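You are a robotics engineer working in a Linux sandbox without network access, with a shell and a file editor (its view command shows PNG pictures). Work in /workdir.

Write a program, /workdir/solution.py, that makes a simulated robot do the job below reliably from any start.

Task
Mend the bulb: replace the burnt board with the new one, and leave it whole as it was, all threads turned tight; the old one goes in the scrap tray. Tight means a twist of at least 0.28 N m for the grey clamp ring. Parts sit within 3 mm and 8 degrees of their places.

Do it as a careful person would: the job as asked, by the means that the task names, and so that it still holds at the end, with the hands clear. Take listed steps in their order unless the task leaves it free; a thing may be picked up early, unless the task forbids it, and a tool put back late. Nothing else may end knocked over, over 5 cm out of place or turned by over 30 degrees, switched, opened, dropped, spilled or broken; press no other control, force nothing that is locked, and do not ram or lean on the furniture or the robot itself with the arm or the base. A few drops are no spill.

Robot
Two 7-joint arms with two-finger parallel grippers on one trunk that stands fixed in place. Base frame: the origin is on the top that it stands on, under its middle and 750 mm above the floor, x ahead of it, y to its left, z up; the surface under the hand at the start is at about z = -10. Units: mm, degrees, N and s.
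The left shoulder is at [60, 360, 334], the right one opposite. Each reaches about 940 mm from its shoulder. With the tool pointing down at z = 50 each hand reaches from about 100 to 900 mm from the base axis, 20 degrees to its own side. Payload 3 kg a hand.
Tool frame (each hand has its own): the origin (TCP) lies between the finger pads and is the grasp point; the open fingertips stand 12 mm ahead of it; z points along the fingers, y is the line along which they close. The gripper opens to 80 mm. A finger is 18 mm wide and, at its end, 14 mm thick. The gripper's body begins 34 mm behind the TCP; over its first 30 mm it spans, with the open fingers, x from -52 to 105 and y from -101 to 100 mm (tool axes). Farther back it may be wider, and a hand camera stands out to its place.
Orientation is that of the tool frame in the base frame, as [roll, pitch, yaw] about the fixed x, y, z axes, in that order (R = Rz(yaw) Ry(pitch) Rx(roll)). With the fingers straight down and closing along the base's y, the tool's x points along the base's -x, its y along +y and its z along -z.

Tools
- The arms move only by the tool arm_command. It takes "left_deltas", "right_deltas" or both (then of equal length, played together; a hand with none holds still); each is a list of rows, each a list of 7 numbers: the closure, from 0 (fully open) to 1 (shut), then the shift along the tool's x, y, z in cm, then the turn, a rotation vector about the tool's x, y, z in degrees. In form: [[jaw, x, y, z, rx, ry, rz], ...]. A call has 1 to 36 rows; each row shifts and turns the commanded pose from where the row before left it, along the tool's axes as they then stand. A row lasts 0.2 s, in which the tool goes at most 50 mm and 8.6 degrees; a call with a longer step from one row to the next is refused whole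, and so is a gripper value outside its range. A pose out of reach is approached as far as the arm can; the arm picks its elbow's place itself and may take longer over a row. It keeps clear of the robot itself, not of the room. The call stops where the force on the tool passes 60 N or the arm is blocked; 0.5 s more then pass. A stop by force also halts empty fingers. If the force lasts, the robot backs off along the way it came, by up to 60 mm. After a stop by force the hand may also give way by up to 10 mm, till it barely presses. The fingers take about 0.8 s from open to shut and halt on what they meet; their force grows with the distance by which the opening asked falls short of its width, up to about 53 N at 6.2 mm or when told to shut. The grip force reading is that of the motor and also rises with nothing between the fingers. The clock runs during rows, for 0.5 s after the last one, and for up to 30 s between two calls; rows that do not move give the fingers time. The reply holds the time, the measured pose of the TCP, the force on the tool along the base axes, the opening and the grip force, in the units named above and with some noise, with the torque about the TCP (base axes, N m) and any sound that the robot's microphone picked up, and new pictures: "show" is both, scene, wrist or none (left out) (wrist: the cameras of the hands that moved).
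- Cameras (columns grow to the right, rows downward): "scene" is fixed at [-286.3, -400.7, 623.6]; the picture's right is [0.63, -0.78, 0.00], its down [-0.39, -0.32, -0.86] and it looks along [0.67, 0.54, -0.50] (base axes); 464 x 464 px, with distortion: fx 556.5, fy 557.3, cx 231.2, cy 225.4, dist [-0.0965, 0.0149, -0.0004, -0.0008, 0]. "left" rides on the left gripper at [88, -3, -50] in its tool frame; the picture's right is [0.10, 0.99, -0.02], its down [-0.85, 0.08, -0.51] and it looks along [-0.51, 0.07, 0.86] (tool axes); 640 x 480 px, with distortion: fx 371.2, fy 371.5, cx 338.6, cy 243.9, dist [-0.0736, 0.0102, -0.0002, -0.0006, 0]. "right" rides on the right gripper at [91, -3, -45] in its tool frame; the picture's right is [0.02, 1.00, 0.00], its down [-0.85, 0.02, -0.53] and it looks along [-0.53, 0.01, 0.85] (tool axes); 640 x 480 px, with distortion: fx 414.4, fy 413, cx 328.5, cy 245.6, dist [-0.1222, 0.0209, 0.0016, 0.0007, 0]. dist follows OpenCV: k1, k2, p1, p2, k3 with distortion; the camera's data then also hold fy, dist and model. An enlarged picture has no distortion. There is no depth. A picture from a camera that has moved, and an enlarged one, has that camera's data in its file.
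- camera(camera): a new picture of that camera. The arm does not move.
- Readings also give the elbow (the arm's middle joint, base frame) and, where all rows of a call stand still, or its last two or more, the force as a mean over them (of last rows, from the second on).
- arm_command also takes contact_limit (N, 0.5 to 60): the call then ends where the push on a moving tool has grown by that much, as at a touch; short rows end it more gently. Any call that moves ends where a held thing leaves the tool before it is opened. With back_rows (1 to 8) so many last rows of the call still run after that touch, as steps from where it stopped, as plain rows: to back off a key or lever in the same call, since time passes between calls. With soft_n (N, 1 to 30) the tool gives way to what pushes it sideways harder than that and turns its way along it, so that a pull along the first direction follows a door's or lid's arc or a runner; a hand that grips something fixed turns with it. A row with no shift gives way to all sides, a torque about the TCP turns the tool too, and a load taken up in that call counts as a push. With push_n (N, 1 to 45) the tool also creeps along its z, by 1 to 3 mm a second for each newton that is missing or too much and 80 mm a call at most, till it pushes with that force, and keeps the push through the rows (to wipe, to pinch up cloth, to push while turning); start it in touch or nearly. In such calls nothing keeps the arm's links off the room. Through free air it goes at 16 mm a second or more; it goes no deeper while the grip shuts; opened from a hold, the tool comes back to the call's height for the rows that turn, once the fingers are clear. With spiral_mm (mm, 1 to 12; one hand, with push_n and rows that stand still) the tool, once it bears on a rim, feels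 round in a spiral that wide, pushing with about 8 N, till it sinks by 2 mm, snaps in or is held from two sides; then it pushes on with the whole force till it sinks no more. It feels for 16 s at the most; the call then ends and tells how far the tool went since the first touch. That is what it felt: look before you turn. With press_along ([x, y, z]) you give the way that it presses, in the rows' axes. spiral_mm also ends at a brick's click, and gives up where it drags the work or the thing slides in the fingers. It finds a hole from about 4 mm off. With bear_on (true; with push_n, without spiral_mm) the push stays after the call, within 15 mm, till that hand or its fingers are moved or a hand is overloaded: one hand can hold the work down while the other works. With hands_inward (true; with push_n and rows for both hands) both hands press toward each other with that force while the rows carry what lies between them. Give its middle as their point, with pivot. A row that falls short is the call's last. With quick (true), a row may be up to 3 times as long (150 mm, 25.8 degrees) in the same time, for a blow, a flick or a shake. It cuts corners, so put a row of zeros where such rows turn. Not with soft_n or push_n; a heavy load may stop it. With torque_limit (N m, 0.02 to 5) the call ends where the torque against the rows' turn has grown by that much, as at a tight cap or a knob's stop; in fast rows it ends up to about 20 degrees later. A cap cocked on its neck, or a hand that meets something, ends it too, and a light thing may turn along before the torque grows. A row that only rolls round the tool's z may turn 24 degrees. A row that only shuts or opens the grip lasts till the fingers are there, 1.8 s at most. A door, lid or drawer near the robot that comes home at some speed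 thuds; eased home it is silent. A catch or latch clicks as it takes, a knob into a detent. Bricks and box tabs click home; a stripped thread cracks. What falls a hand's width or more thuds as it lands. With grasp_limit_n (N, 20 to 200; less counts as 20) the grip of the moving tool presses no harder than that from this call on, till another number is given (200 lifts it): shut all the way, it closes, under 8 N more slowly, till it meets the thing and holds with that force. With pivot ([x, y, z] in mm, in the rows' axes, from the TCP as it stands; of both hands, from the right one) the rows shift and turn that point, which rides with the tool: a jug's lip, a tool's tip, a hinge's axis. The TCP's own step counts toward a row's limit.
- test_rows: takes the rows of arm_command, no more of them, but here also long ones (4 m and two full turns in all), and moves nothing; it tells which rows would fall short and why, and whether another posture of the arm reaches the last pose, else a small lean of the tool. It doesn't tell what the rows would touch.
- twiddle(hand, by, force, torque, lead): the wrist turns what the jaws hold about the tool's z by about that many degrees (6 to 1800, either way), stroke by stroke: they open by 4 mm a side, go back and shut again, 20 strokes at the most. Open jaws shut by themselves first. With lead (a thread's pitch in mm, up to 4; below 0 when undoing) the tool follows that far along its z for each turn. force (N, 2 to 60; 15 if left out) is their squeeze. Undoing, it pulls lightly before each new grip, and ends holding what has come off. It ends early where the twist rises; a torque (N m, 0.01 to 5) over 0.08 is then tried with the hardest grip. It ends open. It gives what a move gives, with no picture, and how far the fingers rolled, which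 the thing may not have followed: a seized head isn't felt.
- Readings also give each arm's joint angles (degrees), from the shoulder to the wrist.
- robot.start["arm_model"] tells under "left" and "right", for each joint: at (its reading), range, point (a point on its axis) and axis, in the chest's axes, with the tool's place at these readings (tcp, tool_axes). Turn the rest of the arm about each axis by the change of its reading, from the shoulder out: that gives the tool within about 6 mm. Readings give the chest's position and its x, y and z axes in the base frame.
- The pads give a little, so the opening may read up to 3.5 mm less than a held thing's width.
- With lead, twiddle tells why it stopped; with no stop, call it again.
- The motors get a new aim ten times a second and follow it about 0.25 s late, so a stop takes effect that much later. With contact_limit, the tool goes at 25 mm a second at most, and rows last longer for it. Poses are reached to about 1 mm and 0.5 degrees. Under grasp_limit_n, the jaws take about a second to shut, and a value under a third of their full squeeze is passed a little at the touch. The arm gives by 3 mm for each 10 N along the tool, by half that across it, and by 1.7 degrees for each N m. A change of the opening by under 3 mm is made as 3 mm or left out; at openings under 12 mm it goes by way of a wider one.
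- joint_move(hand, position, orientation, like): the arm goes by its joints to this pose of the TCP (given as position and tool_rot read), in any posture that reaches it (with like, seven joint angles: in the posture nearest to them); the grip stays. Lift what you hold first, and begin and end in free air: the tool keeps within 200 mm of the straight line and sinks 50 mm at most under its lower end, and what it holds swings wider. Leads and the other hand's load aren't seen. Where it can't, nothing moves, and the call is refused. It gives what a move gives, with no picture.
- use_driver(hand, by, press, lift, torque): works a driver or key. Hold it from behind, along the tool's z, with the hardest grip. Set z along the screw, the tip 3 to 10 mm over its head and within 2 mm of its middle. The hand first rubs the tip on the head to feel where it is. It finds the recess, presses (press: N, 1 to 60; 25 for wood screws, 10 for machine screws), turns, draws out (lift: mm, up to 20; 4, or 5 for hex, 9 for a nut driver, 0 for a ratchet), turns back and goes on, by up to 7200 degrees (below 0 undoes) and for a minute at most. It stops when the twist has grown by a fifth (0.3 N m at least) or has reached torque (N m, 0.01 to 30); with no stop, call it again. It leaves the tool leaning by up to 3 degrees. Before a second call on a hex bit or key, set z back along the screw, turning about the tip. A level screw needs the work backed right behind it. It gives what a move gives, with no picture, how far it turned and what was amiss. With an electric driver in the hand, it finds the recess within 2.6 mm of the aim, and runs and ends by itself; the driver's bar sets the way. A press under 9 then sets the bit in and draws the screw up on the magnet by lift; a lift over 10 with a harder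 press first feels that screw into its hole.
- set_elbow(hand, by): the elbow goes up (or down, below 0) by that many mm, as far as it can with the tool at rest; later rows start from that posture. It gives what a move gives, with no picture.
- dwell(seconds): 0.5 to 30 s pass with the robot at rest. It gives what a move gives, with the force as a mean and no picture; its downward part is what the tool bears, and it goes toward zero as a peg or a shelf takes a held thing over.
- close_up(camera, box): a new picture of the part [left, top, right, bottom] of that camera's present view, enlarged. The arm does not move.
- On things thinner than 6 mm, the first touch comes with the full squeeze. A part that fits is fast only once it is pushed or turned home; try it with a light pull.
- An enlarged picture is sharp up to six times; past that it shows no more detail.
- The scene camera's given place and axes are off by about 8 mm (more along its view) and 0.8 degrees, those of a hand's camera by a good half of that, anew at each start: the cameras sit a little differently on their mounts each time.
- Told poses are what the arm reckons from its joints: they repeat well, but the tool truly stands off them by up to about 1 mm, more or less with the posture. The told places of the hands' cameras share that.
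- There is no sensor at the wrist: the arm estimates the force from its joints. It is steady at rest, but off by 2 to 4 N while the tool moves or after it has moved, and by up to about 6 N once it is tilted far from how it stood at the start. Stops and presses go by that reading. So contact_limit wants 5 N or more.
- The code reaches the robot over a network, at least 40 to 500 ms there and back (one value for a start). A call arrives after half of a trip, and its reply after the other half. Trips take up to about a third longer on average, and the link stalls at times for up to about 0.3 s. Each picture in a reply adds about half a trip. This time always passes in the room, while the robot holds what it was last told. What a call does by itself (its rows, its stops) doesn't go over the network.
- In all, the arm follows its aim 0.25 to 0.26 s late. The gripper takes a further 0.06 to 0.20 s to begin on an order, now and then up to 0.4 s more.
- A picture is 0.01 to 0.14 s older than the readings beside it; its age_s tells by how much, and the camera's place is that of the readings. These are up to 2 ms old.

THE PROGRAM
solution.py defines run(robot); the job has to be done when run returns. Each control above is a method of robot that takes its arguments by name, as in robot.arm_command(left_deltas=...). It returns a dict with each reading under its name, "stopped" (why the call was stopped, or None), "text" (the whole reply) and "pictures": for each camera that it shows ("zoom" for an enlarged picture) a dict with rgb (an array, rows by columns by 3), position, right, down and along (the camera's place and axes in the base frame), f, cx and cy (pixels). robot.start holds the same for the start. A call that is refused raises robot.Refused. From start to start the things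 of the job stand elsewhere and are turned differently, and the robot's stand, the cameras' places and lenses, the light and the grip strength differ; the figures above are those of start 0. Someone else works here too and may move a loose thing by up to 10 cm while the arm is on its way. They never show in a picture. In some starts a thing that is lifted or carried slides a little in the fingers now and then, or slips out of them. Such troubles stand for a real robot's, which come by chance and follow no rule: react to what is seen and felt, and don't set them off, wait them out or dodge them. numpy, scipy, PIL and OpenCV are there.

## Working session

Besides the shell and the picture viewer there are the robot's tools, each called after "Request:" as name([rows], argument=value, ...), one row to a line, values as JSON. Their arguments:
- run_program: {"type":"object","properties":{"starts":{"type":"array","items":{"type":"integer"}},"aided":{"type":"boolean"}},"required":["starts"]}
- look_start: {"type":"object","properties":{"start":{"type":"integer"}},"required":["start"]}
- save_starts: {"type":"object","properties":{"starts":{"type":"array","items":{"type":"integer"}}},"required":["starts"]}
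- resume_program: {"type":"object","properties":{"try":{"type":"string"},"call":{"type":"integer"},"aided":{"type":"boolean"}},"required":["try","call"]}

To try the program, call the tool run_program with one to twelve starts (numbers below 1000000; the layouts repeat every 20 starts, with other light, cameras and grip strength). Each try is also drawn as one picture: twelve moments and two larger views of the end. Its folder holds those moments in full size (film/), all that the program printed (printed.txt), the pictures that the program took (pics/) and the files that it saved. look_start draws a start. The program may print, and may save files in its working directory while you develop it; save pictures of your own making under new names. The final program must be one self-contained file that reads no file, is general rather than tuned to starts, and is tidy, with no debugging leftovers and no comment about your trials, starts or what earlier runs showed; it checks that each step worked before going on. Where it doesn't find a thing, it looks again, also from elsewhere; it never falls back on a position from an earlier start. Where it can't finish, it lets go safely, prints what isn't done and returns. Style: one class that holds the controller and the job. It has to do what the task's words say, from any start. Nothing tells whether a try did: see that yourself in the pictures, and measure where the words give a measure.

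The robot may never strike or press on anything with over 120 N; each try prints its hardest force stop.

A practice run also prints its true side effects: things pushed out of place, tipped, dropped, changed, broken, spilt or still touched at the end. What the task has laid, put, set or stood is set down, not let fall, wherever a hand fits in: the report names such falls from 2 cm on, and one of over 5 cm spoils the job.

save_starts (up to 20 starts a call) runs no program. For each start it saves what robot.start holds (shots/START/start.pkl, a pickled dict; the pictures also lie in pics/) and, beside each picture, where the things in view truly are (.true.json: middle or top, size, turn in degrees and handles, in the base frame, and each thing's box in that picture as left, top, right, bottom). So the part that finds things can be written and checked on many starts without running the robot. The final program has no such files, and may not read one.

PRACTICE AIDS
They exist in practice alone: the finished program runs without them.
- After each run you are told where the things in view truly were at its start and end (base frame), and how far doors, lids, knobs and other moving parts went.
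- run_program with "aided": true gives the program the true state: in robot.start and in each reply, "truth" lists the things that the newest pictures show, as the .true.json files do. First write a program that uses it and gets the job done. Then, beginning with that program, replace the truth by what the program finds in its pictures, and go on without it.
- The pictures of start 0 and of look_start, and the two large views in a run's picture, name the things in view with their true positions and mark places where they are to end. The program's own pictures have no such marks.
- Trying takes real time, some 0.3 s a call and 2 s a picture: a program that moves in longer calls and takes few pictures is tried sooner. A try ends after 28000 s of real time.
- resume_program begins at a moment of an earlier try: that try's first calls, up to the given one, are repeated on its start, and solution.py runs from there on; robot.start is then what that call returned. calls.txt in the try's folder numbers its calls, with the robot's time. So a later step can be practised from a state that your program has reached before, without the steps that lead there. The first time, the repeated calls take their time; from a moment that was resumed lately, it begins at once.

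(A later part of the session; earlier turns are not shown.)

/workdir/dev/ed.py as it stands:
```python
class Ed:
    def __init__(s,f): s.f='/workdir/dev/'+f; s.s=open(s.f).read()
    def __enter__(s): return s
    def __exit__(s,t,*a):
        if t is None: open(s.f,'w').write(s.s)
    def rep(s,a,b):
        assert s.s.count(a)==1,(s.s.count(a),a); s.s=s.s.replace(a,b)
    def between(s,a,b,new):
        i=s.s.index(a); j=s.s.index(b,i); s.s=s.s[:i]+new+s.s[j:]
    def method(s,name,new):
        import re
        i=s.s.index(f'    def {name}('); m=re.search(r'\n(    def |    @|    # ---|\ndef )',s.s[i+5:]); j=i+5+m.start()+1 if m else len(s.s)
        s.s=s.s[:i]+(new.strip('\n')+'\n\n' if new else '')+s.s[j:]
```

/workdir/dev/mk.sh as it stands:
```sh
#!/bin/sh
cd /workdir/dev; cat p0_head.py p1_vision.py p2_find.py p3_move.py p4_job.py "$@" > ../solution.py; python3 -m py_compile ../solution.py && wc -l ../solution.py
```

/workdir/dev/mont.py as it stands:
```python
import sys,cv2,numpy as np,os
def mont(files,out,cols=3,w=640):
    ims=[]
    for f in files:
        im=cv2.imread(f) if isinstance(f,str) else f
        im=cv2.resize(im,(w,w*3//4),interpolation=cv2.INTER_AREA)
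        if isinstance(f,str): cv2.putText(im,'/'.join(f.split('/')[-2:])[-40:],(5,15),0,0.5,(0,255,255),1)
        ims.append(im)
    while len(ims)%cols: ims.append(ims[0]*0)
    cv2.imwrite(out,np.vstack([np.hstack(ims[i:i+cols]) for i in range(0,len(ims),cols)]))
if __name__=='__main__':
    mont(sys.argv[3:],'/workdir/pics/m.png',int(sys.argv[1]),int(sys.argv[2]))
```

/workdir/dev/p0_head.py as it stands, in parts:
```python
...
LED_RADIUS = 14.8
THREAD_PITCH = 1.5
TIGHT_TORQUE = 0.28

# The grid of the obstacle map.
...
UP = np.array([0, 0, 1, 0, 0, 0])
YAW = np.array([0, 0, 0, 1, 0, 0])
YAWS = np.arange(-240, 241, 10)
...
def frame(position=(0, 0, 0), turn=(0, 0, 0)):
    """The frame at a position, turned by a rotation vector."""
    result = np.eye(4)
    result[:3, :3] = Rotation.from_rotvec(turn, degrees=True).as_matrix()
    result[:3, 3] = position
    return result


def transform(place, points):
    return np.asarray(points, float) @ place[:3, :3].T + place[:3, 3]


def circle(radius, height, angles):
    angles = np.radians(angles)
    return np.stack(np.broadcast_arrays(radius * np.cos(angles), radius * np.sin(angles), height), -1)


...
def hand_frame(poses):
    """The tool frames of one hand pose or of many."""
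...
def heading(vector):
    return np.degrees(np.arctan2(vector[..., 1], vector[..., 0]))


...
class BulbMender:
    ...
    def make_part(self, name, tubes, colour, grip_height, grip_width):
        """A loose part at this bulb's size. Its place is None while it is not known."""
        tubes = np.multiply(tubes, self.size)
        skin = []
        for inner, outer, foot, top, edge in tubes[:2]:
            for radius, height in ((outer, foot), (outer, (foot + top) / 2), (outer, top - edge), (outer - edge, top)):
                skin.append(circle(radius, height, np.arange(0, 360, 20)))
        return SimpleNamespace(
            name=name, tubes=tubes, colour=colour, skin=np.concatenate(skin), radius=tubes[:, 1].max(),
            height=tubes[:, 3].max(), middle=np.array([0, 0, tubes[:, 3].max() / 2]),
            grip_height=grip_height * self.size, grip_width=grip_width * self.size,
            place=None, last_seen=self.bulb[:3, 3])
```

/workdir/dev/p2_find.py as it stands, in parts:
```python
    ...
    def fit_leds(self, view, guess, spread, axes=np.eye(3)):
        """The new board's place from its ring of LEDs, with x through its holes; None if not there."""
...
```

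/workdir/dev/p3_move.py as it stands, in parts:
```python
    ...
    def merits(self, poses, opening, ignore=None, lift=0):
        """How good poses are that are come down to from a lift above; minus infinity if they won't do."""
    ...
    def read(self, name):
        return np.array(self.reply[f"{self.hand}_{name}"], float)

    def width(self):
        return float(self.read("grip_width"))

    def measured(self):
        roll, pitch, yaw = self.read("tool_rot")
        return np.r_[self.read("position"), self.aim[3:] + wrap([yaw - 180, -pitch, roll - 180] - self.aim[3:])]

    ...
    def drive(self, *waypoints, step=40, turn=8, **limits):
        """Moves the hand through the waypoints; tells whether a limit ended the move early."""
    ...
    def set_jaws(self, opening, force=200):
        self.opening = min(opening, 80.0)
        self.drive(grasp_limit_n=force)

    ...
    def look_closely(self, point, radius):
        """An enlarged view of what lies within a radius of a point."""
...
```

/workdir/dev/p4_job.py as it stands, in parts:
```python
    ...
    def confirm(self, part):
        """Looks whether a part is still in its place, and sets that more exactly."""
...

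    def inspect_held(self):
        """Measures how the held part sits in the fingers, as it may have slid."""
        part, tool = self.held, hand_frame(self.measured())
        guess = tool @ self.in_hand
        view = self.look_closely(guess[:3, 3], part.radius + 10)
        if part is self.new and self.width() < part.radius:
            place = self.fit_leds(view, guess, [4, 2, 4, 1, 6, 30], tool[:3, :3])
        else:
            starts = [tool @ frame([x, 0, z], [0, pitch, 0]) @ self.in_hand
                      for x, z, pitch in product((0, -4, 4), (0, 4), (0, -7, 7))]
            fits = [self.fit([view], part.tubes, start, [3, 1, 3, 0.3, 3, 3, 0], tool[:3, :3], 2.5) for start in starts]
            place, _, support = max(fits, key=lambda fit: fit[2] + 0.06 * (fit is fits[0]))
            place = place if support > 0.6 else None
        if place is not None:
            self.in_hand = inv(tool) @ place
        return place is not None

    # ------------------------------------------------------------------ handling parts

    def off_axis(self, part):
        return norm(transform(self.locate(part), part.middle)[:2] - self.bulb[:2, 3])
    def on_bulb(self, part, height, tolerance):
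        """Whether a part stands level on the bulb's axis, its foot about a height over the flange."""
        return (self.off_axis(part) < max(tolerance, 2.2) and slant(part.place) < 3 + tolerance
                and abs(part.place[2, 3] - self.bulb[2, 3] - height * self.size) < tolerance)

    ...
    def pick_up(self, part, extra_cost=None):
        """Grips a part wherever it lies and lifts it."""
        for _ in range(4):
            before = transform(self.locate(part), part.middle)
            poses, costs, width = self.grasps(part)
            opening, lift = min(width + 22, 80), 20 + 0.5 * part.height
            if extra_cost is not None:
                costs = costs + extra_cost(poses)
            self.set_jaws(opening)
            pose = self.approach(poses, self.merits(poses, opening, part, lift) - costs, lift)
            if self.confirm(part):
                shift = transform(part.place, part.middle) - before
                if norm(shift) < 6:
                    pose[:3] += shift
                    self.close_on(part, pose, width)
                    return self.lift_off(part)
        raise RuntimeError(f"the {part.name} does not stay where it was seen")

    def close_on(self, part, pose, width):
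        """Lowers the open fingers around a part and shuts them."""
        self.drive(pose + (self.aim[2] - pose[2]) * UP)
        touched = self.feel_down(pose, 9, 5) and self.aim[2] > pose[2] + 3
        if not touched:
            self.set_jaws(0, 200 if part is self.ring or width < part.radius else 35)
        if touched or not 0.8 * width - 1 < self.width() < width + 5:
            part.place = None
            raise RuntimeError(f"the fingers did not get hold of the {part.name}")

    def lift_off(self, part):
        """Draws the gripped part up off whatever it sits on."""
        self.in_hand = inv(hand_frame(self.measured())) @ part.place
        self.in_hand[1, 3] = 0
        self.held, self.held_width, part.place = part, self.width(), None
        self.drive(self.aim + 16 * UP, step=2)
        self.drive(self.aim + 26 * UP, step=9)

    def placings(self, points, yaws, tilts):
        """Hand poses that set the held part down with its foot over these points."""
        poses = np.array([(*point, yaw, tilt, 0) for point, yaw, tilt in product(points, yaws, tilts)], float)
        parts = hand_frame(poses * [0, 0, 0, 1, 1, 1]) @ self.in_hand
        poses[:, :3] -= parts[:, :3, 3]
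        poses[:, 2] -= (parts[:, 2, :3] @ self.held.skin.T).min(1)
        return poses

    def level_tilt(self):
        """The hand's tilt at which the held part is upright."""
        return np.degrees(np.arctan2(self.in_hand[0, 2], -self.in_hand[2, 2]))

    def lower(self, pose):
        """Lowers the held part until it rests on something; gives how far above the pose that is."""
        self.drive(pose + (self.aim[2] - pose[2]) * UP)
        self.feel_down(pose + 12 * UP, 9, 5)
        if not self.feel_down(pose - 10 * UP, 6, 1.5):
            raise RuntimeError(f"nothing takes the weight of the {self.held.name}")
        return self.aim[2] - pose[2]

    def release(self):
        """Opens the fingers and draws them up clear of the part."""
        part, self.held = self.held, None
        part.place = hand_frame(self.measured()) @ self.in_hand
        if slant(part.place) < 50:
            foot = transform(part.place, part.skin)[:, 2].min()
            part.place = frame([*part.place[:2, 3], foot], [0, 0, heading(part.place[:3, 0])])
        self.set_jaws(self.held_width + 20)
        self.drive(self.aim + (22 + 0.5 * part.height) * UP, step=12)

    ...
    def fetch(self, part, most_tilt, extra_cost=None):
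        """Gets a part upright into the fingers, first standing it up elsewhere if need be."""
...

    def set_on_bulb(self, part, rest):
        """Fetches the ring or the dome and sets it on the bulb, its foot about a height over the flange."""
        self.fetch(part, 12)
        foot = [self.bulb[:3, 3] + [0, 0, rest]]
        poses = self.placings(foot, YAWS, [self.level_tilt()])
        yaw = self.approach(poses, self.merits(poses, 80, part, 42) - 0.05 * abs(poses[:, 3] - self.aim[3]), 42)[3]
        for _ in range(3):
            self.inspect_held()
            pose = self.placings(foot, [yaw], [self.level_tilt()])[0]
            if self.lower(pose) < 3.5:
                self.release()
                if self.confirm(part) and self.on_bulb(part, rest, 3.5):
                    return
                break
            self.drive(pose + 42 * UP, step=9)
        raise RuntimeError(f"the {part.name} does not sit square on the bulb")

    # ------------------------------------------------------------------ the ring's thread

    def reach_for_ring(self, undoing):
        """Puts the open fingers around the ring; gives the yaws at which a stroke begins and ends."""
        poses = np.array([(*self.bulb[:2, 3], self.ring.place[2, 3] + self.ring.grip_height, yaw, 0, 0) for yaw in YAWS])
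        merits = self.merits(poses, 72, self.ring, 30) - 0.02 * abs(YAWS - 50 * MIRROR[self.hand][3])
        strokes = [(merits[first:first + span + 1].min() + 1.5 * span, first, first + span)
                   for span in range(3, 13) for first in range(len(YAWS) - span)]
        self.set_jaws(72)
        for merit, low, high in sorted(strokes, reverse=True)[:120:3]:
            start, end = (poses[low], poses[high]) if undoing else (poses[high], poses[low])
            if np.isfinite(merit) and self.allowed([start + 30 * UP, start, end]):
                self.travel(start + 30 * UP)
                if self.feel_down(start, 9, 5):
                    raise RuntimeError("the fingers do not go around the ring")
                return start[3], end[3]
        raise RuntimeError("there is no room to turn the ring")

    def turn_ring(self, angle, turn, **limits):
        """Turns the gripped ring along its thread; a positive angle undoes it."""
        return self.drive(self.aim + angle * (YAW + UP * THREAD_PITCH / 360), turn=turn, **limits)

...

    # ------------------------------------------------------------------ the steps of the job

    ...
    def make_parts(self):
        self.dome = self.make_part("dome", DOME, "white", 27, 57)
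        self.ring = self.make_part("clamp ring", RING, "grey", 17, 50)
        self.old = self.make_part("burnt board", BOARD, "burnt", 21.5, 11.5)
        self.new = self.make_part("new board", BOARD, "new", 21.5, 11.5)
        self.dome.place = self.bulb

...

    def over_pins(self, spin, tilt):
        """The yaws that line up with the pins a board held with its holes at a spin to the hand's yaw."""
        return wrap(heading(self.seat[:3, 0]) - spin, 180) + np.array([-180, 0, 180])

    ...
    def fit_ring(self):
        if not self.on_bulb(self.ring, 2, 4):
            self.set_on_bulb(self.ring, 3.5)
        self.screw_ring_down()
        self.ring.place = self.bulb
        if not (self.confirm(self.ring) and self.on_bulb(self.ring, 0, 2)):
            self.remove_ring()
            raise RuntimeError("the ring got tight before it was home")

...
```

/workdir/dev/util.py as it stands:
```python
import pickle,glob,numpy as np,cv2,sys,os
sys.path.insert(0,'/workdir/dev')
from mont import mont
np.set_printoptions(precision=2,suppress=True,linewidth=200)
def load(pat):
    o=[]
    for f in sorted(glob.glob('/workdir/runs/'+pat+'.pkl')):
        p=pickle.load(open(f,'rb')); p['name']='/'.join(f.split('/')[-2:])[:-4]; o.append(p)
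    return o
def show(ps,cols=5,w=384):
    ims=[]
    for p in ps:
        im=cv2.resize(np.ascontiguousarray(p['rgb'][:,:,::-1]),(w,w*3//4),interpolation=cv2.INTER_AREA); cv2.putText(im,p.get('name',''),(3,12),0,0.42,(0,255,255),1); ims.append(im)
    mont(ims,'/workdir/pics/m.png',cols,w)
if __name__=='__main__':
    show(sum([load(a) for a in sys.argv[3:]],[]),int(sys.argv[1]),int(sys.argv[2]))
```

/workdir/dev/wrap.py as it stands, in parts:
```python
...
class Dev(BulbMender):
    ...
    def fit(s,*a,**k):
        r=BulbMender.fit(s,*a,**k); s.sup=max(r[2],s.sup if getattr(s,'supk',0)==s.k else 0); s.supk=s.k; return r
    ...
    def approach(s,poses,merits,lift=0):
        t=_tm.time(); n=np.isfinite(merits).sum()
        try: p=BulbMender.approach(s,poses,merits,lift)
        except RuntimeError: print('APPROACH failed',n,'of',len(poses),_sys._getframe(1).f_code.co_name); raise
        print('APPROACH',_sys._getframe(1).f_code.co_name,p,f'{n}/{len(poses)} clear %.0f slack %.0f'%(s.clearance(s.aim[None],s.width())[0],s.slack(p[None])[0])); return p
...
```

View /workdir/pics/m.png

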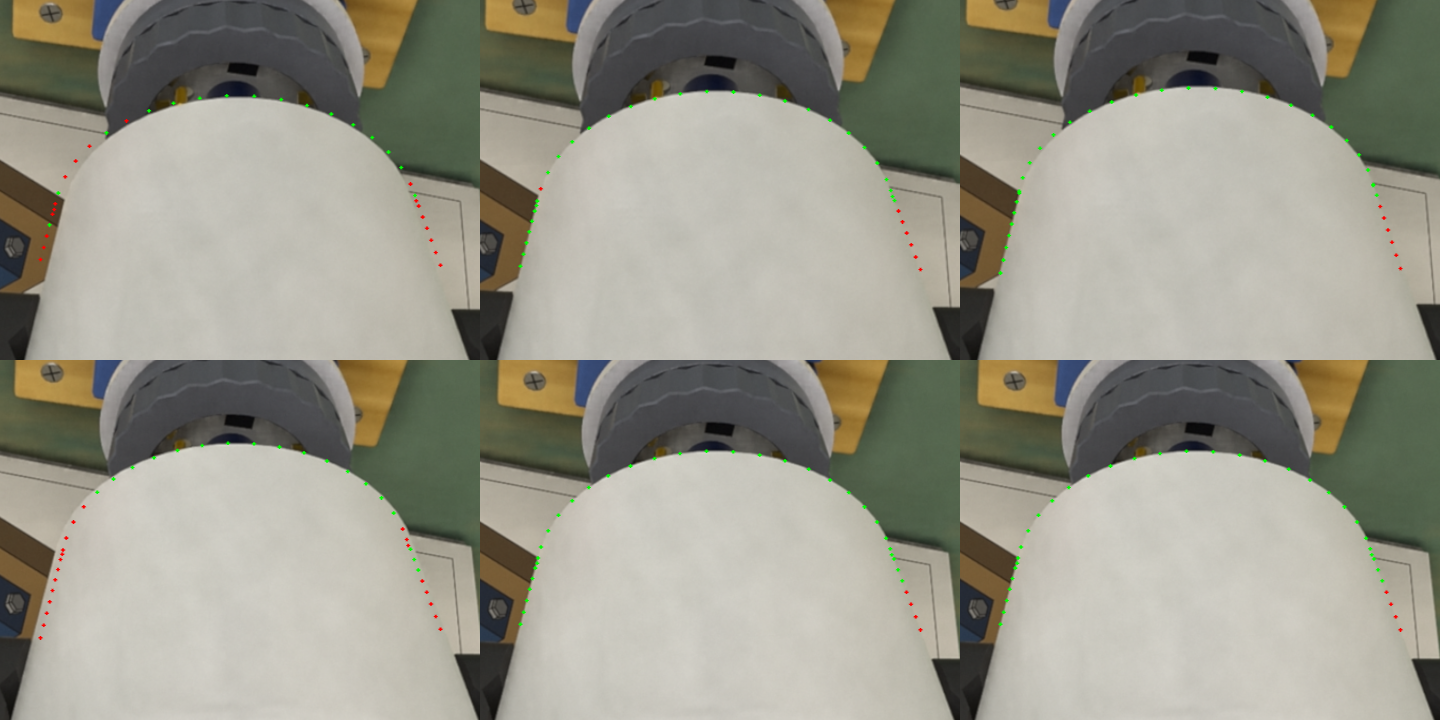

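```bash
cd /workdir/runs/019_start2 && cat > /workdir/dev/lg.sh <<'EOF'
#!/bin/sh
# lg.sh run from to : call log between call numbers
awk -v a=$2 -v b=$3 '/^   #/{n=substr($1,2)+0} n>=a && n<=b' /workdir/runs/$1/log.txt | sed -e 's/ q \[[^]]*\]//' -e 's/, / /g' -e 's/^   //' -e 's/(right hand): the force on the tool changed.*asked/TOUCH/' | cut -c1-${4:-170}
EOF
chmod +x /workdir/dev/lg.sh; /workdir/dev/lg.sh 019_start2 348 428
```

```text
#348 t512.6 n4 [373.8 115.3 99.2] [180.0 0.0 -149.8] F [-0.9 -1.5 -2.6] Mz -0.05 w 63.4 0.1
#349 t514.5 n1 [373.2 115.8 98.9] [179.9 0.0 -149.9] F [-0.2 -1.1 -2.5] Mz -0.06 w 49.5 30.3 grasp_l28
#350 t515.6 n2 [373.2 115.8 98.9] [179.9 0.0 -149.9] F [-1.7 0.5 -0.3] Mz -0.09 w 49.5 29.8
#351 t516.9 n6 [373.7 115.8 98.3] [180.0 0.1 -166.5] F [-0.3 5.9 -1.0] Mz -0.02 w 49.0 28.2 torque_0.35 stopped in row 3 (right hand): the torque grew by the amount asked
#352 t518.2 n1 [373.7 115.8 98.2] [-180.0 0.1 -166.0] F [-1.1 0.2 -1.5] Mz -0.12 w 63.9 0.1 grasp_l200
#353 t519.4 n2 [373.8 115.8 99.3] [-180.0 0.1 -166.0] F [-1.1 1.0 -2.0] Mz -0.03 w 63.9 0.0
#354 t520.3 n1 [373.7 115.8 99.3] [-180.0 0.1 -166.0] F [-1.2 0.9 -1.9] Mz -0.04 w 63.9 0.0 grasp_l200
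#355 t521.6 n3 [372.2 115.3 99.4] [-179.9 0.1 -149.3] F [0.4 -0.7 -0.5] Mz 0.01 w 63.9 0.0
#356 t523.5 n1 [372.2 115.0 99.2] [180.0 0.0 -149.3] F [0.5 -0.4 -0.7] Mz -0.05 w 49.3 30.2 grasp_l200
#357 t524.6 n2 [372.2 115.1 99.1] [-180.0 0.0 -151.4] F [0.8 -0.8 -2.4] Mz 0.11 w 49.3 29.3
#358 t525.7 n2 [372.2 115.1 99.0] [180.0 0.0 -153.4] F [0.5 0.0 -0.6] Mz 0.15 w 49.3 30.6
#359 t526.9 n2 [372.1 115.2 99.1] [-180.0 0.0 -155.1] F [0.3 2.9 -1.6] Mz 0.23 w 49.3 29.9
#360 t528.0 n2 [372.1 115.2 99.1] [-180.0 0.0 -156.8] F [1.3 -1.1 -1.4] Mz 0.54 w 49.3 29.5
#361 t529.2 n2 [372.1 115.2 99.0] [-180.0 0.0 -158.9] F [0.1 -3.8 -0.4] Mz 0.24 w 49.3 30.6
#362 t530.3 n2 [372.0 115.2 99.0] [-180.0 0.0 -160.8] F [-0.8 -0.1 -0.6] Mz 0.23 w 49.5 30.0
#363 t531.4 n2 [371.8 115.2 99.0] [-180.0 0.0 -162.6] F [0.3 0.4 -1.4] Mz 0.54 w 49.5 30.6
#364 t532.6 n2 [372.1 115.3 99.1] [180.0 0.0 -164.6] F [-0.1 -2.8 1.1] Mz 0.46 w 49.5 29.4
#365 t533.7 n2 [372.1 115.3 99.1] [-179.9 0.0 -166.5] F [-0.9 -2.2 2.8] Mz 0.49 w 49.5 30.3
#366 t534.9 n2 [371.9 115.3 99.1] [-180.0 0.0 -168.6] F [-1.2 -2.7 1.1] Mz 0.38 w 49.5 30.3
#367 t536.1 n2 [371.8 115.4 99.0] [-180.0 0.0 -170.8] F [-0.7 -1.8 0.1] Mz 0.23 w 49.5 30.0
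#368 t537.2 n2 [371.7 115.5 98.9] [-180.0 0.0 -172.7] F [-0.6 1.0 -0.8] Mz 0.26 w 49.3 29.9
#369 t538.3 n2 [372.2 115.6 99.0] [-180.0 -0.1 -175.2] F [0.2 1.6 -1.1] Mz 0.07 w 49.1 28.9
#370 t539.5 n2 [372.1 115.6 98.9] [179.8 -0.1 -176.9] F [-1.6 4.1 0.2] Mz 0.27 w 49.0 29.1
#371 t541.5 n1 [372.1 115.6 98.8] [179.7 -0.2 -177.1] F [-0.8 -1.1 0.7] Mz 0.03 w 63.9 0.0 grasp_l200
TWIST 0.24
#372 t542.5 n1 [372.0 115.6 98.8] [179.7 -0.2 -177.1] F [-0.8 -1.0 0.6] Mz 0.03 w 63.9 0.0 grasp_l200
#373 t543.8 n3 [372.4 114.9 99.7] [179.7 -0.1 -149.4] F [-0.6 -0.3 0.3] Mz 0.05 w 63.9 0.1
#374 t545.4 n1 [372.2 115.2 99.7] [179.8 -0.1 -149.6] F [-0.7 -0.3 0.9] Mz -0.01 w 49.1 29.9 grasp_l28
#375 t546.5 n2 [372.2 115.2 99.8] [179.9 0.0 -149.6] F [-1.0 -1.0 2.8] Mz -0.1 w 49.1 29.3
#376 t547.7 n6 [373.2 115.4 100.0] [-180.0 0.2 -160.6] F [0.6 -3.0 -1.6] Mz -0.31 w 49.0 28.7 torque_0.35 stopped in row 3 (right hand): the torque grew by the amount ask
#377 t548.9 n1 [372.3 114.8 99.8] [180.0 0.1 -160.1] F [1.0 -1.2 -0.3] Mz 0.0 w 63.8 0.0 grasp_l200
#378 t550.0 n2 [372.4 115.0 101.0] [180.0 0.2 -160.1] F [1.4 -1.8 -1.7] Mz 0.01 w 63.8 0.0
#379 t550.9 n1 [372.3 115.0 100.9] [180.0 0.1 -160.1] F [1.4 -1.9 -1.7] Mz 0.01 w 63.8 0.0 grasp_l200
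#380 t552.2 n3 [372.1 115.0 100.8] [-180.0 0.1 -149.7] F [-0.8 -0.5 -0.5] Mz -0.21 w 63.8 0.0
#381 t554.1 n1 [372.2 115.0 100.8] [-180.0 0.2 -149.7] F [0.1 -1.8 -0.3] Mz -0.12 w 49.3 29.4 grasp_l200
#382 t555.2 n2 [372.2 115.0 100.8] [-180.0 -0.1 -150.5] F [-0.7 -0.7 -1.8] Mz 0.39 w 49.5 30.0
#383 t556.3 n2 [372.1 115.0 100.7] [-180.0 -0.1 -152.7] F [-2.3 -1.4 -0.6] Mz 0.32 w 49.3 30.4
#384 t557.4 n2 [372.1 115.1 100.6] [180.0 -0.1 -155.0] F [-0.4 -0.2 -0.3] Mz 0.28 w 49.1 29.4
#385 t558.6 n2 [372.0 115.1 100.6] [-180.0 0.0 -157.0] F [0.7 -2.3 -0.6] Mz 0.26 w 49.0 29.0
#386 t559.7 n2 [372.1 115.2 100.5] [180.0 0.0 -158.9] F [0.7 -0.8 0.5] Mz 0.43 w 48.8 27.9
#387 t560.8 n2 [372.0 115.2 100.5] [-180.0 0.0 -160.4] F [0.7 -3.7 0.4] Mz 0.55 w 48.8 28.2
#388 t562.0 n2 [371.9 115.3 100.2] [-180.0 0.0 -162.0] F [1.0 -4.1 -0.8] Mz 0.8 w 48.8 28.3
#389 t563.3 n1 [371.7 115.3 100.1] [-180.0 0.0 -163.7] F [0.5 -1.4 -2.7] Mz -0.04 w 63.8 0.1 grasp_l200
TWIST 0.84
#390 t564.6 n1 [371.8 115.3 100.1] [-180.0 0.0 -163.7] F [0.5 -1.4 -2.7] Mz -0.03 w 79.7 0.0 grasp_l200
#391 t566.1 n4 [371.8 114.7 133.3] [-180.0 0.0 -163.7] F [-0.9 -2.1 -1.1] Mz -0.1 w 79.7 0.1
CONFIRM 35 clamp ring [372.9 115.6  80.9] ax[-0.1 -0.  57.3] yaw0.0 was [372.9 115.4  80.4] sup 0.91 TRUE [373.0 116.0] [80.0 97.0] tilt0 yaw143.0
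STEP fit_dome call 392
#393 t567.5 n1 [371.8 114.8 133.2] [-180.0 0.0 -163.7] F [-0.9 -2.0 -1.1] Mz -0.1 w 79.7 0.1 grasp_l200
#395 t569.9 n7 [239.5 139.4 68.7] [-179.9 -0.2 -139.5] F [-1.0 -1.9 0.8] Mz 0.03 w 79.7 0.0
APPROACH pick_up [240.6 140.6  25.7  40.    0.    0. ] 227/931 clear 46 slack 60
CONFIRM 36 dome [240.7 140.9  -0.7] ax[-0.1 -0.  57.3] yaw30.1 was [240.6 140.6  -1.1] sup 1.00 TRUE [240.0 141.0] [-1.0 46.0] tilt0 yaw-57.0
#397 t571.4 n2 [240.0 140.2 68.8] [180.0 -0.2 -139.5] F [-0.8 -1.8 -1.2] Mz 0.03 w 79.7 0.0
#398 t574.1 n10 [239.9 140.4 26.0] [-179.9 -0.2 -139.5] F [-0.9 -0.7 2.1] Mz 0.02 w 79.7 0.1 contact9
#399 t575.9 n1 [240.0 140.4 26.1] [180.0 -0.2 -139.5] F [-0.7 -0.7 2.1] Mz 0.03 w 54.7 30.2 grasp_l35
#400 t578.4 n9 [240.1 140.1 42.0] [180.0 -0.2 -139.5] F [-1.1 -0.3 -1.8] Mz -0.09 w 54.7 30.1
#401 t580.0 n4 [240.5 140.0 67.4] [-179.9 -0.2 -139.5] F [-0.1 -1.7 -3.9] Mz -0.09 w 54.7 30.5
#403 t583.4 n12 [371.5 114.8 149.6] [-180.0 -0.1 -169.8] F [0.7 -1.9 0.5] Mz 0.05 w 54.7 29.9
APPROACH set_on_bulb [372.1 115.2 108.2  10.    0.3   0. ] 10/49 clear 24 slack 43
HELD 37 dome True [-3.8  0.6 29.2] ax[  1.8   0.1 -57.3] yaw-169.5 was [-0.9  0.  26.8] ax[  0.3   0.  -57.3] yaw-169.6 world [375.1 116.1 120.3] ax[-1.7 -0.2 57.3] yaw-0
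#405 t585.1 n2 [369.6 114.6 149.6] [179.8 -1.9 -169.8] F [0.7 -1.9 -1.2] Mz -0.11 w 54.7 29.9
#406 t587.3 n7 [370.0 113.9 124.7] [179.8 -1.9 -169.8] F [-0.9 -1.4 1.1] Mz -0.03 w 56.8 30.1 contact9 stopped in row 7 TOUCH; the commanded pose now lies on the row's li
#407 t588.7 n17 [370.1 114.0 124.7] [179.8 -1.9 -169.8] F [-1.2 -1.5 0.4] Mz -0.03 w 56.8 29.9 contact6 stopped in row 3 TOUCH; the commanded pose now lies on the row's l
LOWER 14.0
#408 t590.4 n5 [369.6 114.3 152.5] [179.8 -1.9 -169.8] F [1.5 0.4 -3.6] Mz -0.03 w 56.8 29.9
HELD 38 dome True [-1.3  0.1 26.5] ax[  0.9   0.1 -57.3] yaw-169.5 was [-3.8  0.6 29.2] ax[  1.8   0.1 -57.3] yaw-169.5 world [369.9 114.6 126. ] ax[ 1.1  0.  57.3] yaw-0
#410 t592.0 n2 [371.8 114.6 152.4] [180.0 -1.2 -169.8] F [-0.6 -0.6 -1.2] Mz -0.14 w 56.8 29.8
#411 t594.4 n8 [372.3 115.1 119.2] [179.8 -0.9 -169.8] F [-0.9 -0.5 1.2] Mz 0.04 w 56.8 30.0 contact9
#412 t597.0 n16 [371.7 114.9 109.1] [179.8 -0.9 -169.8] F [0.6 -3.8 2.6] Mz -0.07 w 56.8 29.8 contact6 stopped in row 10 TOUCH; the commanded pose now lies on the row's l
LOWER 1.2
#413 t598.3 n1 [371.6 114.9 109.0] [179.8 -1.0 -169.8] F [0.9 -3.5 1.0] Mz -0.07 w 74.6 0.1 grasp_l200
#414 t600.1 n5 [371.8 114.9 153.6] [179.8 -1.0 -169.8] F [-2.0 -0.1 -4.1] Mz -0.08 w 74.6 0.1
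CONFIRM 39 dome [373.7 115.9  81.9] ax[ 0.2  0.1 57.3] yaw-0.3 was [372.5 115.3  82.6] sup 0.98 TRUE [373.0 116.0] [81.0 129.0] tilt0 yaw-88.0
#416 t601.9 n1 [371.7 115.0 153.5] [179.8 -1.0 -169.8] F [-2.0 0.1 -4.0] Mz -0.08 w 12.8 0.1 grasp_l200
#418 t603.7 n4 [372.9 114.9 150.4] [-180.0 -0.3 -169.8] F [-1.1 -0.4 -0.6] Mz -0.04 w 12.8 0.1
APPROACH press_dome [372.9 115.4 138.9  10.    0.    0. ] 12/49 clear 31 slack 43
#419 t606.1 n9 [372.8 115.8 141.1] [-180.0 -0.3 -169.8] F [-0.7 -1.8 0.8] Mz -0.11 w 12.8 0.6 contact6 stopped in row 8 TOUCH; the commanded pose now lies on the row's li
#420 t607.2 n2 [372.5 115.8 140.9] [-180.0 -0.2 -169.8] F [-0.7 -2.9 5.2] Mz -0.14 w 12.8 0.1
#421 t608.3 n2 [372.6 115.4 140.8] [179.9 -0.1 -169.8] F [-0.5 -2.0 6.7] Mz -0.13 w 12.8 0.1
#422 t609.5 n2 [373.0 115.5 140.7] [179.9 -0.1 -169.8] F [-1.0 -1.6 9.1] Mz -0.07 w 12.8 0.1
#423 t610.6 n2 [373.5 115.6 140.5] [179.8 0.0 -169.7] F [-1.7 -2.6 12.5] Mz -0.04 w 12.8 0.1
#424 t611.7 n2 [373.6 115.7 140.4] [179.9 0.0 -169.7] F [-2.0 -3.0 15.0] Mz -0.05 w 12.8 0.1
#425 t612.8 n2 [373.4 115.7 140.4] [179.8 0.1 -169.7] F [-1.2 -2.1 16.8] Mz -0.06 w 12.8 0.0
#426 t613.9 n2 [372.8 115.7 139.6] [179.9 0.1 -169.7] F [-1.3 -3.0 20.6] Mz -0.06 w 12.8 0.0 heard: snap
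#427 t615.8 n6 [372.4 113.8 165.3] [180.0 -0.3 -169.8] F [-0.6 -0.2 -1.8] Mz -0.15 w 12.8 0.0
#428 t617.3 n1 [372.3 113.8 165.2] [180.0 -0.3 -169.8] F [-0.7 -0.2 -1.7] Mz -0.16 w 79.7 0.0 grasp_l200
CONFIRM 40 dome [373.2 115.9  80.5] ax[ 0.6  0.2 57.3] yaw-0.3 was [373.7 115.9  81.9] sup 0.98 TRUE [373.0 116.0] [80.0 127.0] tilt0 yaw-88.0
STEP withdraw call 429
```

```bash
cd /workdir/dev && cat > e1.py <<'EOF'
from ed import *
with Ed('p0_head.py') as e:
    e.rep("place=None, last_seen=self.bulb[:3, 3])","place=None, last_seen=self.bulb[:3, 3], last_yaw=None)")
with Ed('p4_job.py') as e:
    e.method('inspect_held','''
    def inspect_held(self):
        """Measures how the held part sits in the fingers, as it may have slid."""
        part, tool = self.held, hand_frame(self.measured())
        guess = tool @ self.in_hand
        view = self.look_closely(transform(guess, part.middle * (part is self.dome)), part.radius + 10)
        if part is self.new and self.width() < part.radius:
            place = self.fit_leds(view, guess, [4, 2, 4, 1, 6, 30], tool[:3, :3])
        else:
            # The dome gives in the grip, and looks narrower for it.
            squash = np.diag([1, min(self.width() / part.grip_width, 1) if part is self.dome else 1, 1, 1])
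            spread = [1 if part is self.dome else 3, 1, 3, 0.3, 3, 3, 0]
            fits = [self.fit([view], part.tubes, tool @ squash @ frame([0, 0, z], [0, pitch, 0]) @ self.in_hand,
                             spread, tool[:3, :3], 2.5) for z, pitch in product((0, 4, 8), (0, -7, 7, -14, 14))]
            place, _, support = max(fits, key=lambda fit: fit[2] + 0.06 * (fit is fits[0]))
            place = tool @ inv(tool @ squash) @ place if support > 0.6 else None
        if place is not None:
            self.in_hand = inv(tool) @ place
        return place is not None
''')
    e.rep("""                costs = costs + extra_cost(poses)
""","""                costs += extra_cost(poses)
            if part.last_yaw is not None:
                costs += np.minimum(0.5 * abs(poses[:, 3] - part.last_yaw), 10)
""")
    e.rep("width < part.radius else 35)","width < part.radius else 25)")
    e.rep("""        part.place = hand_frame(self.measured()) @ self.in_hand
""","""        part.place, part.last_yaw = hand_frame(self.measured()) @ self.in_hand, self.aim[3]
""")
    e.method('set_on_bulb','''
    def set_on_bulb(self, part, rest):
        """Fetches the ring or the dome and sets it on the bulb, turned as it was, its foot at a height."""
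        self.fetch(part, 12)
        foot = [self.bulb[:3, 3] + [0, 0, rest]]
        poses = self.placings(foot, YAWS, [self.level_tilt()])
        costs = np.minimum(0.5 * abs(heading((hand_frame(poses) @ self.in_hand)[:, :3, 0])), 12)
        yaw = self.approach(poses, self.merits(poses, 80, part, 42) - costs, 42)[3]
        for offset in (0, 0, 2.5, -2.5):
            self.inspect_held()
            pose = self.placings(foot + circle(offset, 0, yaw), [yaw], [self.level_tilt()])[0]
            if self.lower(pose) < 3.5:
                self.release()
                if self.confirm(part) and self.on_bulb(part, rest, 3.5):
                    return
                break
            self.drive(pose + 42 * UP, step=9)
        raise RuntimeError(f"the {part.name} does not sit square on the bulb")
''')
    e.rep("merits[first:first + span + 1].min() + 1.5 * span","merits[first:first + span + 1].min() + 2 * span")
    e.between("    def turn_ring(","    # ------------------------------------------------------------------ the steps",'''    def turn_ring(self, angle, turn, press=0.0, pull=0.0, **limits):
        """Turns the gripped ring along its thread, pressing first or pulling last; a positive angle undoes it."""
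        start = self.aim - press * UP
        end = start + angle * (YAW + UP * THREAD_PITCH / 360)
        return self.drive(start, end, end + pull * UP, turn=turn, **limits)

    def grip_ring(self, yaw, rise, force):
        """Takes a new grip on the ring, which stands by a rise above its home."""
        if self.opening < self.ring.grip_width:
            self.set_jaws(self.ring.grip_width + 14)
        axis = self.bulb[:3, 3] + [0, 0, self.ring.grip_height + rise]
        self.drive(np.r_[axis, self.aim[3], 0, 0], np.r_[axis, yaw, 0, 0], turn=22)
        self.set_jaws(0, force)
        if abs(self.width() - self.ring.grip_width) > 5:
            self.ring.place = None
            raise RuntimeError("the fingers did not get hold of the ring")

    def unscrew_ring(self):
        """Turns the ring stroke by stroke until it follows a light pull, and lifts it off."""
        start, end = self.reach_for_ring(undoing=True)
        for turned in np.arange(0, 1800, end - start):
            self.grip_ring(start, min(turned / 360 * THREAD_PITCH, THREAD_LENGTH), 200)
            height = self.measured()[2]
            self.turn_ring(end - start, 20, pull=3.5)
            rise = self.measured()[2] - height
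            if rise > 2.3:
                self.ring.place = frame([*self.measured()[:2], self.bulb[2, 3] + THREAD_LENGTH + rise])
                return self.lift_off(self.ring)
        raise RuntimeError("the ring does not come off")

    def tighten_ring(self, yaw):
        """Turns the ring on in small steps with the full grip; gives the twist that it bore, in N m."""
        self.grip_ring(yaw, 0, 200)
        twists = [self.read("moment")[2]]
        while len(twists) < 3 or len(twists) < 16 and twists[-1] - twists[0] < 2.4 * TIGHT_TORQUE:
            self.turn_ring(-2, 2)
            twists.append(self.read("moment")[2])
        self.set_jaws(self.ring.grip_width + 14)
        return np.mean(sorted(twists)[-2:]) - max(twists[0], self.read("moment")[2])

    def screw_ring_down(self):
        """Runs the ring down its thread with a light grip until it resists, then tightens it."""
        start, end = self.reach_for_ring(undoing=False)
        for turned in np.arange(0, 2000, start - end):
            self.grip_ring(start, 1, 25)
            resisted = self.turn_ring(end - start, 12, press=0.8, torque_limit=0.35)
            if (resisted or turned > 950) and self.tighten_ring(start) > 1.4 * TIGHT_TORQUE:
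                self.set_jaws(80)
                return self.drive(self.aim + 33 * UP, step=12)
        raise RuntimeError("the ring does not get tight")

''')
    e.rep('"grey", 17, 50','"grey", 15.5, 50')
    e.rep("self.set_on_bulb(self.ring, 3.5)","self.set_on_bulb(self.ring, THREAD_LENGTH)")
    e.method('over_pins','')
with Ed('p0_head.py') as e:
    e.rep("THREAD_PITCH = 1.5\n","THREAD_PITCH = 1.5\nTHREAD_LENGTH = 3.5\n")
EOF
python3 e1.py && ./mk.sh wrap.py
```

```text
1373 ../solution.py
```

Request:
run_program(starts=[0,1,3,4], aided=true)

```text
start 0: the program ran to its end; ended at 291 s after 205 calls; force stops 0; side effects: none; picture: runs/020_start0/film.png
truly, at the start (base frame, mm): new board middle [219.0, -33.0, 1.0], turned -15.0 degrees; white bulb dome middle [348.0, 76.0, 99.0], turned -89.0 degrees; leaflet middle [561.0, 184.0, 123.0], turned -98.0 degrees; spray bottle middle [343.0, 233.0, 125.0], turned 62.0 degrees; frosted plastic cup middle [359.0, 517.0, 53.0], turned 87.0 degrees
truly, at the end (base frame, mm): new board middle [348.0, 77.0, 91.0], turned 91.0 degrees; grey clamp ring middle [348.0, 76.0, 87.0], turned -69.0 degrees; white bulb dome middle [221.0, 121.0, 15.0], turned -99.0 degrees; burnt board middle [368.0, -128.0, 5.0], turned -79.0 degrees; scrap tray top [368.0, -128.0, -6.0], turned -81.0 degrees; spray bottle middle [343.0, 233.0, 125.0], turned 62.0 degrees; leaflet middle [561.0, 184.0, 123.0], turned -98.0 degrees; scrap tray middle [368.0, -128.0, 3.0], turned -81.0 degrees
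Mishap: the hand finds no free way / Mishap: the hand finds no free way / Mishap: the hand finds no free way / Mishap: the hand finds no free way / Not done: screw the clamp ring tight; snap the dome on; take the hand away real 244 s

start 1: the program ran to its end; ended at 256 s after 274 calls; force stops 0; side effects: none; picture: runs/020_start1/film.png
truly, at the start (base frame, mm): new board middle [156.0, 207.0, 7.0], turned 146.0 degrees; white bulb dome middle [281.0, 245.0, 101.0], turned -86.0 degrees; scrap tray top [285.0, -19.0, 1.0], turned 67.0 degrees; leaflet middle [465.0, 175.0, 131.0], turned -89.0 degrees; frosted plastic cup middle [429.0, 591.0, 59.0], turned -133.0 degrees; copper armature middle [570.0, -179.0, 53.0], turned 89.0 degrees
truly, at the end (base frame, mm): new board middle [156.0, 207.0, 7.0], turned 146.0 degrees; grey clamp ring middle [281.0, 245.0, 86.0], turned -86.0 degrees; white bulb dome middle [240.0, 99.0, 20.0], turned -176.0 degrees; burnt board middle [281.0, 245.0, 93.0], turned -86.0 degrees; scrap tray top [285.0, -19.0, 1.0], turned 67.0 degrees; leaflet middle [465.0, 175.0, 131.0], turned -89.0 degrees; scrap tray middle [285.0, -19.0, 9.0], turned 67.0 degrees; frosted plastic cup middle [429.0, 591.0, 59.0], turned -133.0 degrees
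Mishap: the table's height is not known / Mishap: the table's height is not known / Mishap: the table's height is not known / Mishap: the table's height is not known / Not done: unscrew the clamp ring; put the burnt board in the scrap tray; find the pins; seat the new board; sc real 204 s

start 3: the program ran to its end; ended at 439 s after 279 calls; force stops 0; side effects: none; picture: runs/020_start3/film.png
truly, at the start (base frame, mm): new board middle [363.0, -131.0, 8.0], turned 66.0 degrees; white bulb dome middle [342.0, 142.0, 97.0], turned -96.0 degrees; scrap tray top [355.0, -24.0, 2.0], turned -93.0 degrees; leaflet middle [615.0, 197.0, 131.0], turned -99.0 degrees; spray bottle middle [520.0, 572.0, 133.0], turned -67.0 degrees; scrap tray middle [355.0, -24.0, 10.0], turned -93.0 degrees
truly, at the end (base frame, mm): white bulb dome middle [342.0, 142.0, 97.0], turned -95.0 degrees; burnt board middle [354.0, -23.0, 12.0], turned -96.0 degrees; scrap tray top [355.0, -24.0, 2.0], turned -93.0 degrees; scrap tray middle [355.0, -24.0, 10.0], turned -93.0 degrees; leaflet middle [615.0, 197.0, 131.0], turned -99.0 degrees
The bulb is mended and the burnt board is in the scrap tray. real 386 s

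start 4: the program ran to its end; ended at 426 s after 267 calls; force stops 0; side effects: none; picture: runs/020_start4/film.png
truly, at the start (base frame, mm): new board middle [135.0, 184.0, 10.0], turned 162.0 degrees; white bulb dome middle [214.0, 138.0, 106.0], turned -93.0 degrees; leaflet middle [432.0, 144.0, 135.0], turned -80.0 degrees; copper armature middle [213.0, 504.0, 53.0], turned -25.0 degrees
truly, at the end (base frame, mm): white bulb dome middle [214.0, 138.0, 106.0], turned -94.0 degrees; leaflet middle [432.0, 144.0, 135.0], turned -80.0 degrees; scrap tray middle [158.0, -46.0, 12.0], turned -130.0 degrees
The bulb is mended and the burnt board is in the scrap tray. real 358 s
```

```bash
cd /workdir/runs && grep -v '^   #' 020_start0/log.txt | grep -v CONFIRM | cut -c1-120 | head -44; echo; grep -v '^   #' 020_start1/log.txt | cut -c1-150 | head -24; grep 'test' 020_start1/log.txt | cut -c1-220 | head -8
```

```text
STEP survey call 0
APPROACH look_around [287.2  51.6 210.1 200.   30.    0. ] 116/400 clear 51 slack 30
APPROACH look_around [328.1  46.6 222.5  60.  -15.    0. ] 116/400 clear 36 slack 94
APPROACH look_around [278.6  77.6 259.3   0.  -15.    0. ] 116/400 clear 39 slack 20
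BULB [347.6  76.2  74.8] ax[ 0.   0.  57.3] yaw0.0 size 1.028 table -8.3 seat None mount [ 7.7 -5.7 -2.5] TRUE [348.0, 7
STEP remove_dome call 45
APPROACH pick_up [347.6  76.2 102.6  40.   -5.    0. ] 120/931 clear 29 slack 73
APPROACH park [220.  120.   19.7  30.   -4.9   0. ] 382/5763 clear 34 slack 47
LOWER -1.2
STEP measure_ring call 62
APPROACH look_around [333.9  93.6 171.1 120.    0.    0. ] 84/400 clear 30 slack 99
APPROACH look_around [344.4  77.6 173.8  40.  -15.    0. ] 84/400 clear 35 slack 71
BULB [347.4  76.3  74.5] ax[ 0.   0.  57.3] yaw0.0 size 1.028 table -8.3 seat None mount [ 7.7 -5.7 -2.5] 
STEP remove_ring call 68
APPROACH travel [347.4  76.3 120.4  30.    0.    0. ] 1/1 clear 18 slack 63
APPROACH park [ 500.  -140.     6.7   30.    -0.1    0. ] 207/5831 clear 22 slack 93
LOWER -0.6
STEP scrap_old_board call 112
APPROACH pick_up [347.4  76.3 102.3 130.    0.    0. ] 156/931 clear 30 slack 87
APPROACH scrap_old_board [ 367.9 -128.9   17.6  140.     0.1    0. ] 682/5733 clear 26 slack 57
LOWER -0.9
STEP measure_pins call 131
APPROACH look_around [330.3  99.8 156.9 120.    0.    0. ] 73/400 clear 27 slack 100
APPROACH look_around [352.   84.2 161.8  40.  -15.    0. ] 73/400 clear 29 slack 72
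APPROACH look_around [375.5  69.3 156.9 -20.    0.    0. ] 73/400 clear 21 slack 16
BULB [347.4  76.3  74.5] ax[ 0.   0.  57.3] yaw0.0 size 1.028 table -8.3 seat [347.7  76.5  80.2] ax[ 0.  -0.  57.3] yaw
STEP fit_new_board call 140
APPROACH look_around [231.  -28.2 107.9  20.    0.    0. ] 137/400 clear 37 slack 47
APPROACH pick_up [219.1 -32.4  12.6  20.    0.    0. ] 325/931 clear 44 slack 46
APPROACH fit_new_board [347.6  76.6 102.4 125.5   0.    0. ] 1/3 clear 22 slack 91
HELD 30 new board True [ 0.4  0.4 22. ] ax[ -0.1  -0.4 -57.3] yaw-145.4 was [ 0.2  0.  22.1] ax[  0.   -0.2 -57.3] yaw-1
LOWER 0.7
STEP fit_ring call 163
APPROACH pick_up [ 500.2 -139.8    8.2   30.   -10.     0. ] 22/931 clear 28 slack 94
APPROACH set_on_bulb [347.4  76.4  94.9  50.  -10.4   0. ] 11/49 clear 24 slack 83
HELD 33 clamp ring True [ 3.5  0.4 17.5] ax[-10.6  -0.2 -56.3] yaw-29.5 was [ 3.3  0.  17.1] ax[-10.4   0.  -56.4] yaw-3
LOWER 1.3
APPROACH failed 1 of 1 travel
Mishap: the hand finds no free way
APPROACH failed 1 of 1 travel
Mishap: the hand finds no free way
APPROACH failed 1 of 1 travel
Mishap: the hand finds no free way
APPROACH failed 1 of 1 travel

STEP survey call 0
Mishap: the table's height is not known
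Mishap: the table's height is not known
Mishap: the table's height is not known
Mishap: the table's height is not known
APPROACH look_around [303.1 239.  220.6  20.   15.    0. ] 112/400 clear 35 slack 46
APPROACH look_around [281.6 263.5 221.4 220.    0.    0. ] 112/400 clear 38 slack 10
APPROACH look_around [298.3 240.1 221.4 120.    0.    0. ] 112/400 clear 28 slack 108
BULB [280.4 244.6  77.7] ax[ 0.   0.  57.3] yaw0.0 size 0.985 table -4.2 seat None mount [  4.6  -1.9 -10.1] TRUE [281.0, 245.0] [77.0, 124.0] tilt0 y
STEP remove_dome call 197
APPROACH pick_up [280.4 244.6 104.3 210.   10.    0. ] 144/931 clear 39 slack 22
CONFIRM 59 dome [280.4 244.5  77.5] ax[-0.4 -0.3 57.3] yaw-0.0 was [280.4 244.6  77.7] sup 0.94 TRUE [281.0, 245.0] [77.0, 124.0] tilt0 yaw-86.0
APPROACH park [240.3  99.4  22.6 120.    9.4   0. ] 290/4199 clear 27 slack 111
LOWER 0.8
CONFIRM 60 dome [239.8  99.   -3.4] ax[ 0.1  0.1 57.3] yaw-90.0 was [239.9  99.6  -3.4] sup 1.00 TRUE [240.0, 99.0] [-4.0, 44.0] tilt0 yaw-176.0
STEP measure_ring call 220
APPROACH look_around [294.9 238.8 167.2  20.    0.    0. ] 104/400 clear 35 slack 41
APPROACH look_around [294.3 241.4 167.4 120.  -15.    0. ] 104/400 clear 13 slack 105
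BULB [280.  244.6  77.5] ax[ 0.   0.  57.3] yaw0.0 size 0.985 table -4.2 seat None mount [  4.6  -1.9 -10.1] 
STEP remove_ring call 244
Mishap: there is no room to turn the ring
Mishap: there is no room to turn the ring
Mishap: there is no room to turn the ring
Mishap: there is no room to turn the ring
   #199 test right hand would fall short: row 6, 7, 8 (row 6: the arm would meet the other arm; short by 66.0 mm and 0.0 degrees; another posture of the arm reaches the last pose)
   #200 test right hand would fall short: row 6, 7, 8 (row 6: the arm would meet the other arm; short by 67.0 mm and 0.0 degrees; another posture of the arm reaches the last pose)
   #201 test right hand would fall short: row 3, 4, 5 (row 3: the arm would meet the other arm; short by 74.0 mm and 0.0 degrees; another posture of the arm reaches the last pose)
   #202 test right hand would fall short: row 4, 5, 6 (row 4: the arm would meet the other arm; short by 70.0 mm and 0.0 degrees; another posture of the arm reaches the last pose)
   #203 test right hand would fall short: row 6, 7, 8 (row 6: the arm would meet the other arm; short by 66.0 mm and 0.0 degrees; another posture of the arm reaches the last pose)
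   #204 test right hand would fall short: row 6, 7, 8 (row 6: the arm would meet the other arm; short by 67.0 mm and 0.0 degrees; another posture of the arm reaches the last pose)
   #221 test right hand would fall short: row 3, 4 (row 3: the arm would meet the other arm; short by 40.0 mm and 2.0 degrees; another posture of the arm reaches the last pose)
   #222 test right hand would fall short: row 3, 4, 5 (row 3: the arm would meet the other arm; short by 30.0 mm and 2.0 degrees; another posture of the arm reaches the last pose)
```

```bash
cd /workdir/dev && python3 util.py 5 320 '020_start1/00*' '020_start1/01[01]*' '020_start0/00[4567]*'
```

```text
(no output)
```

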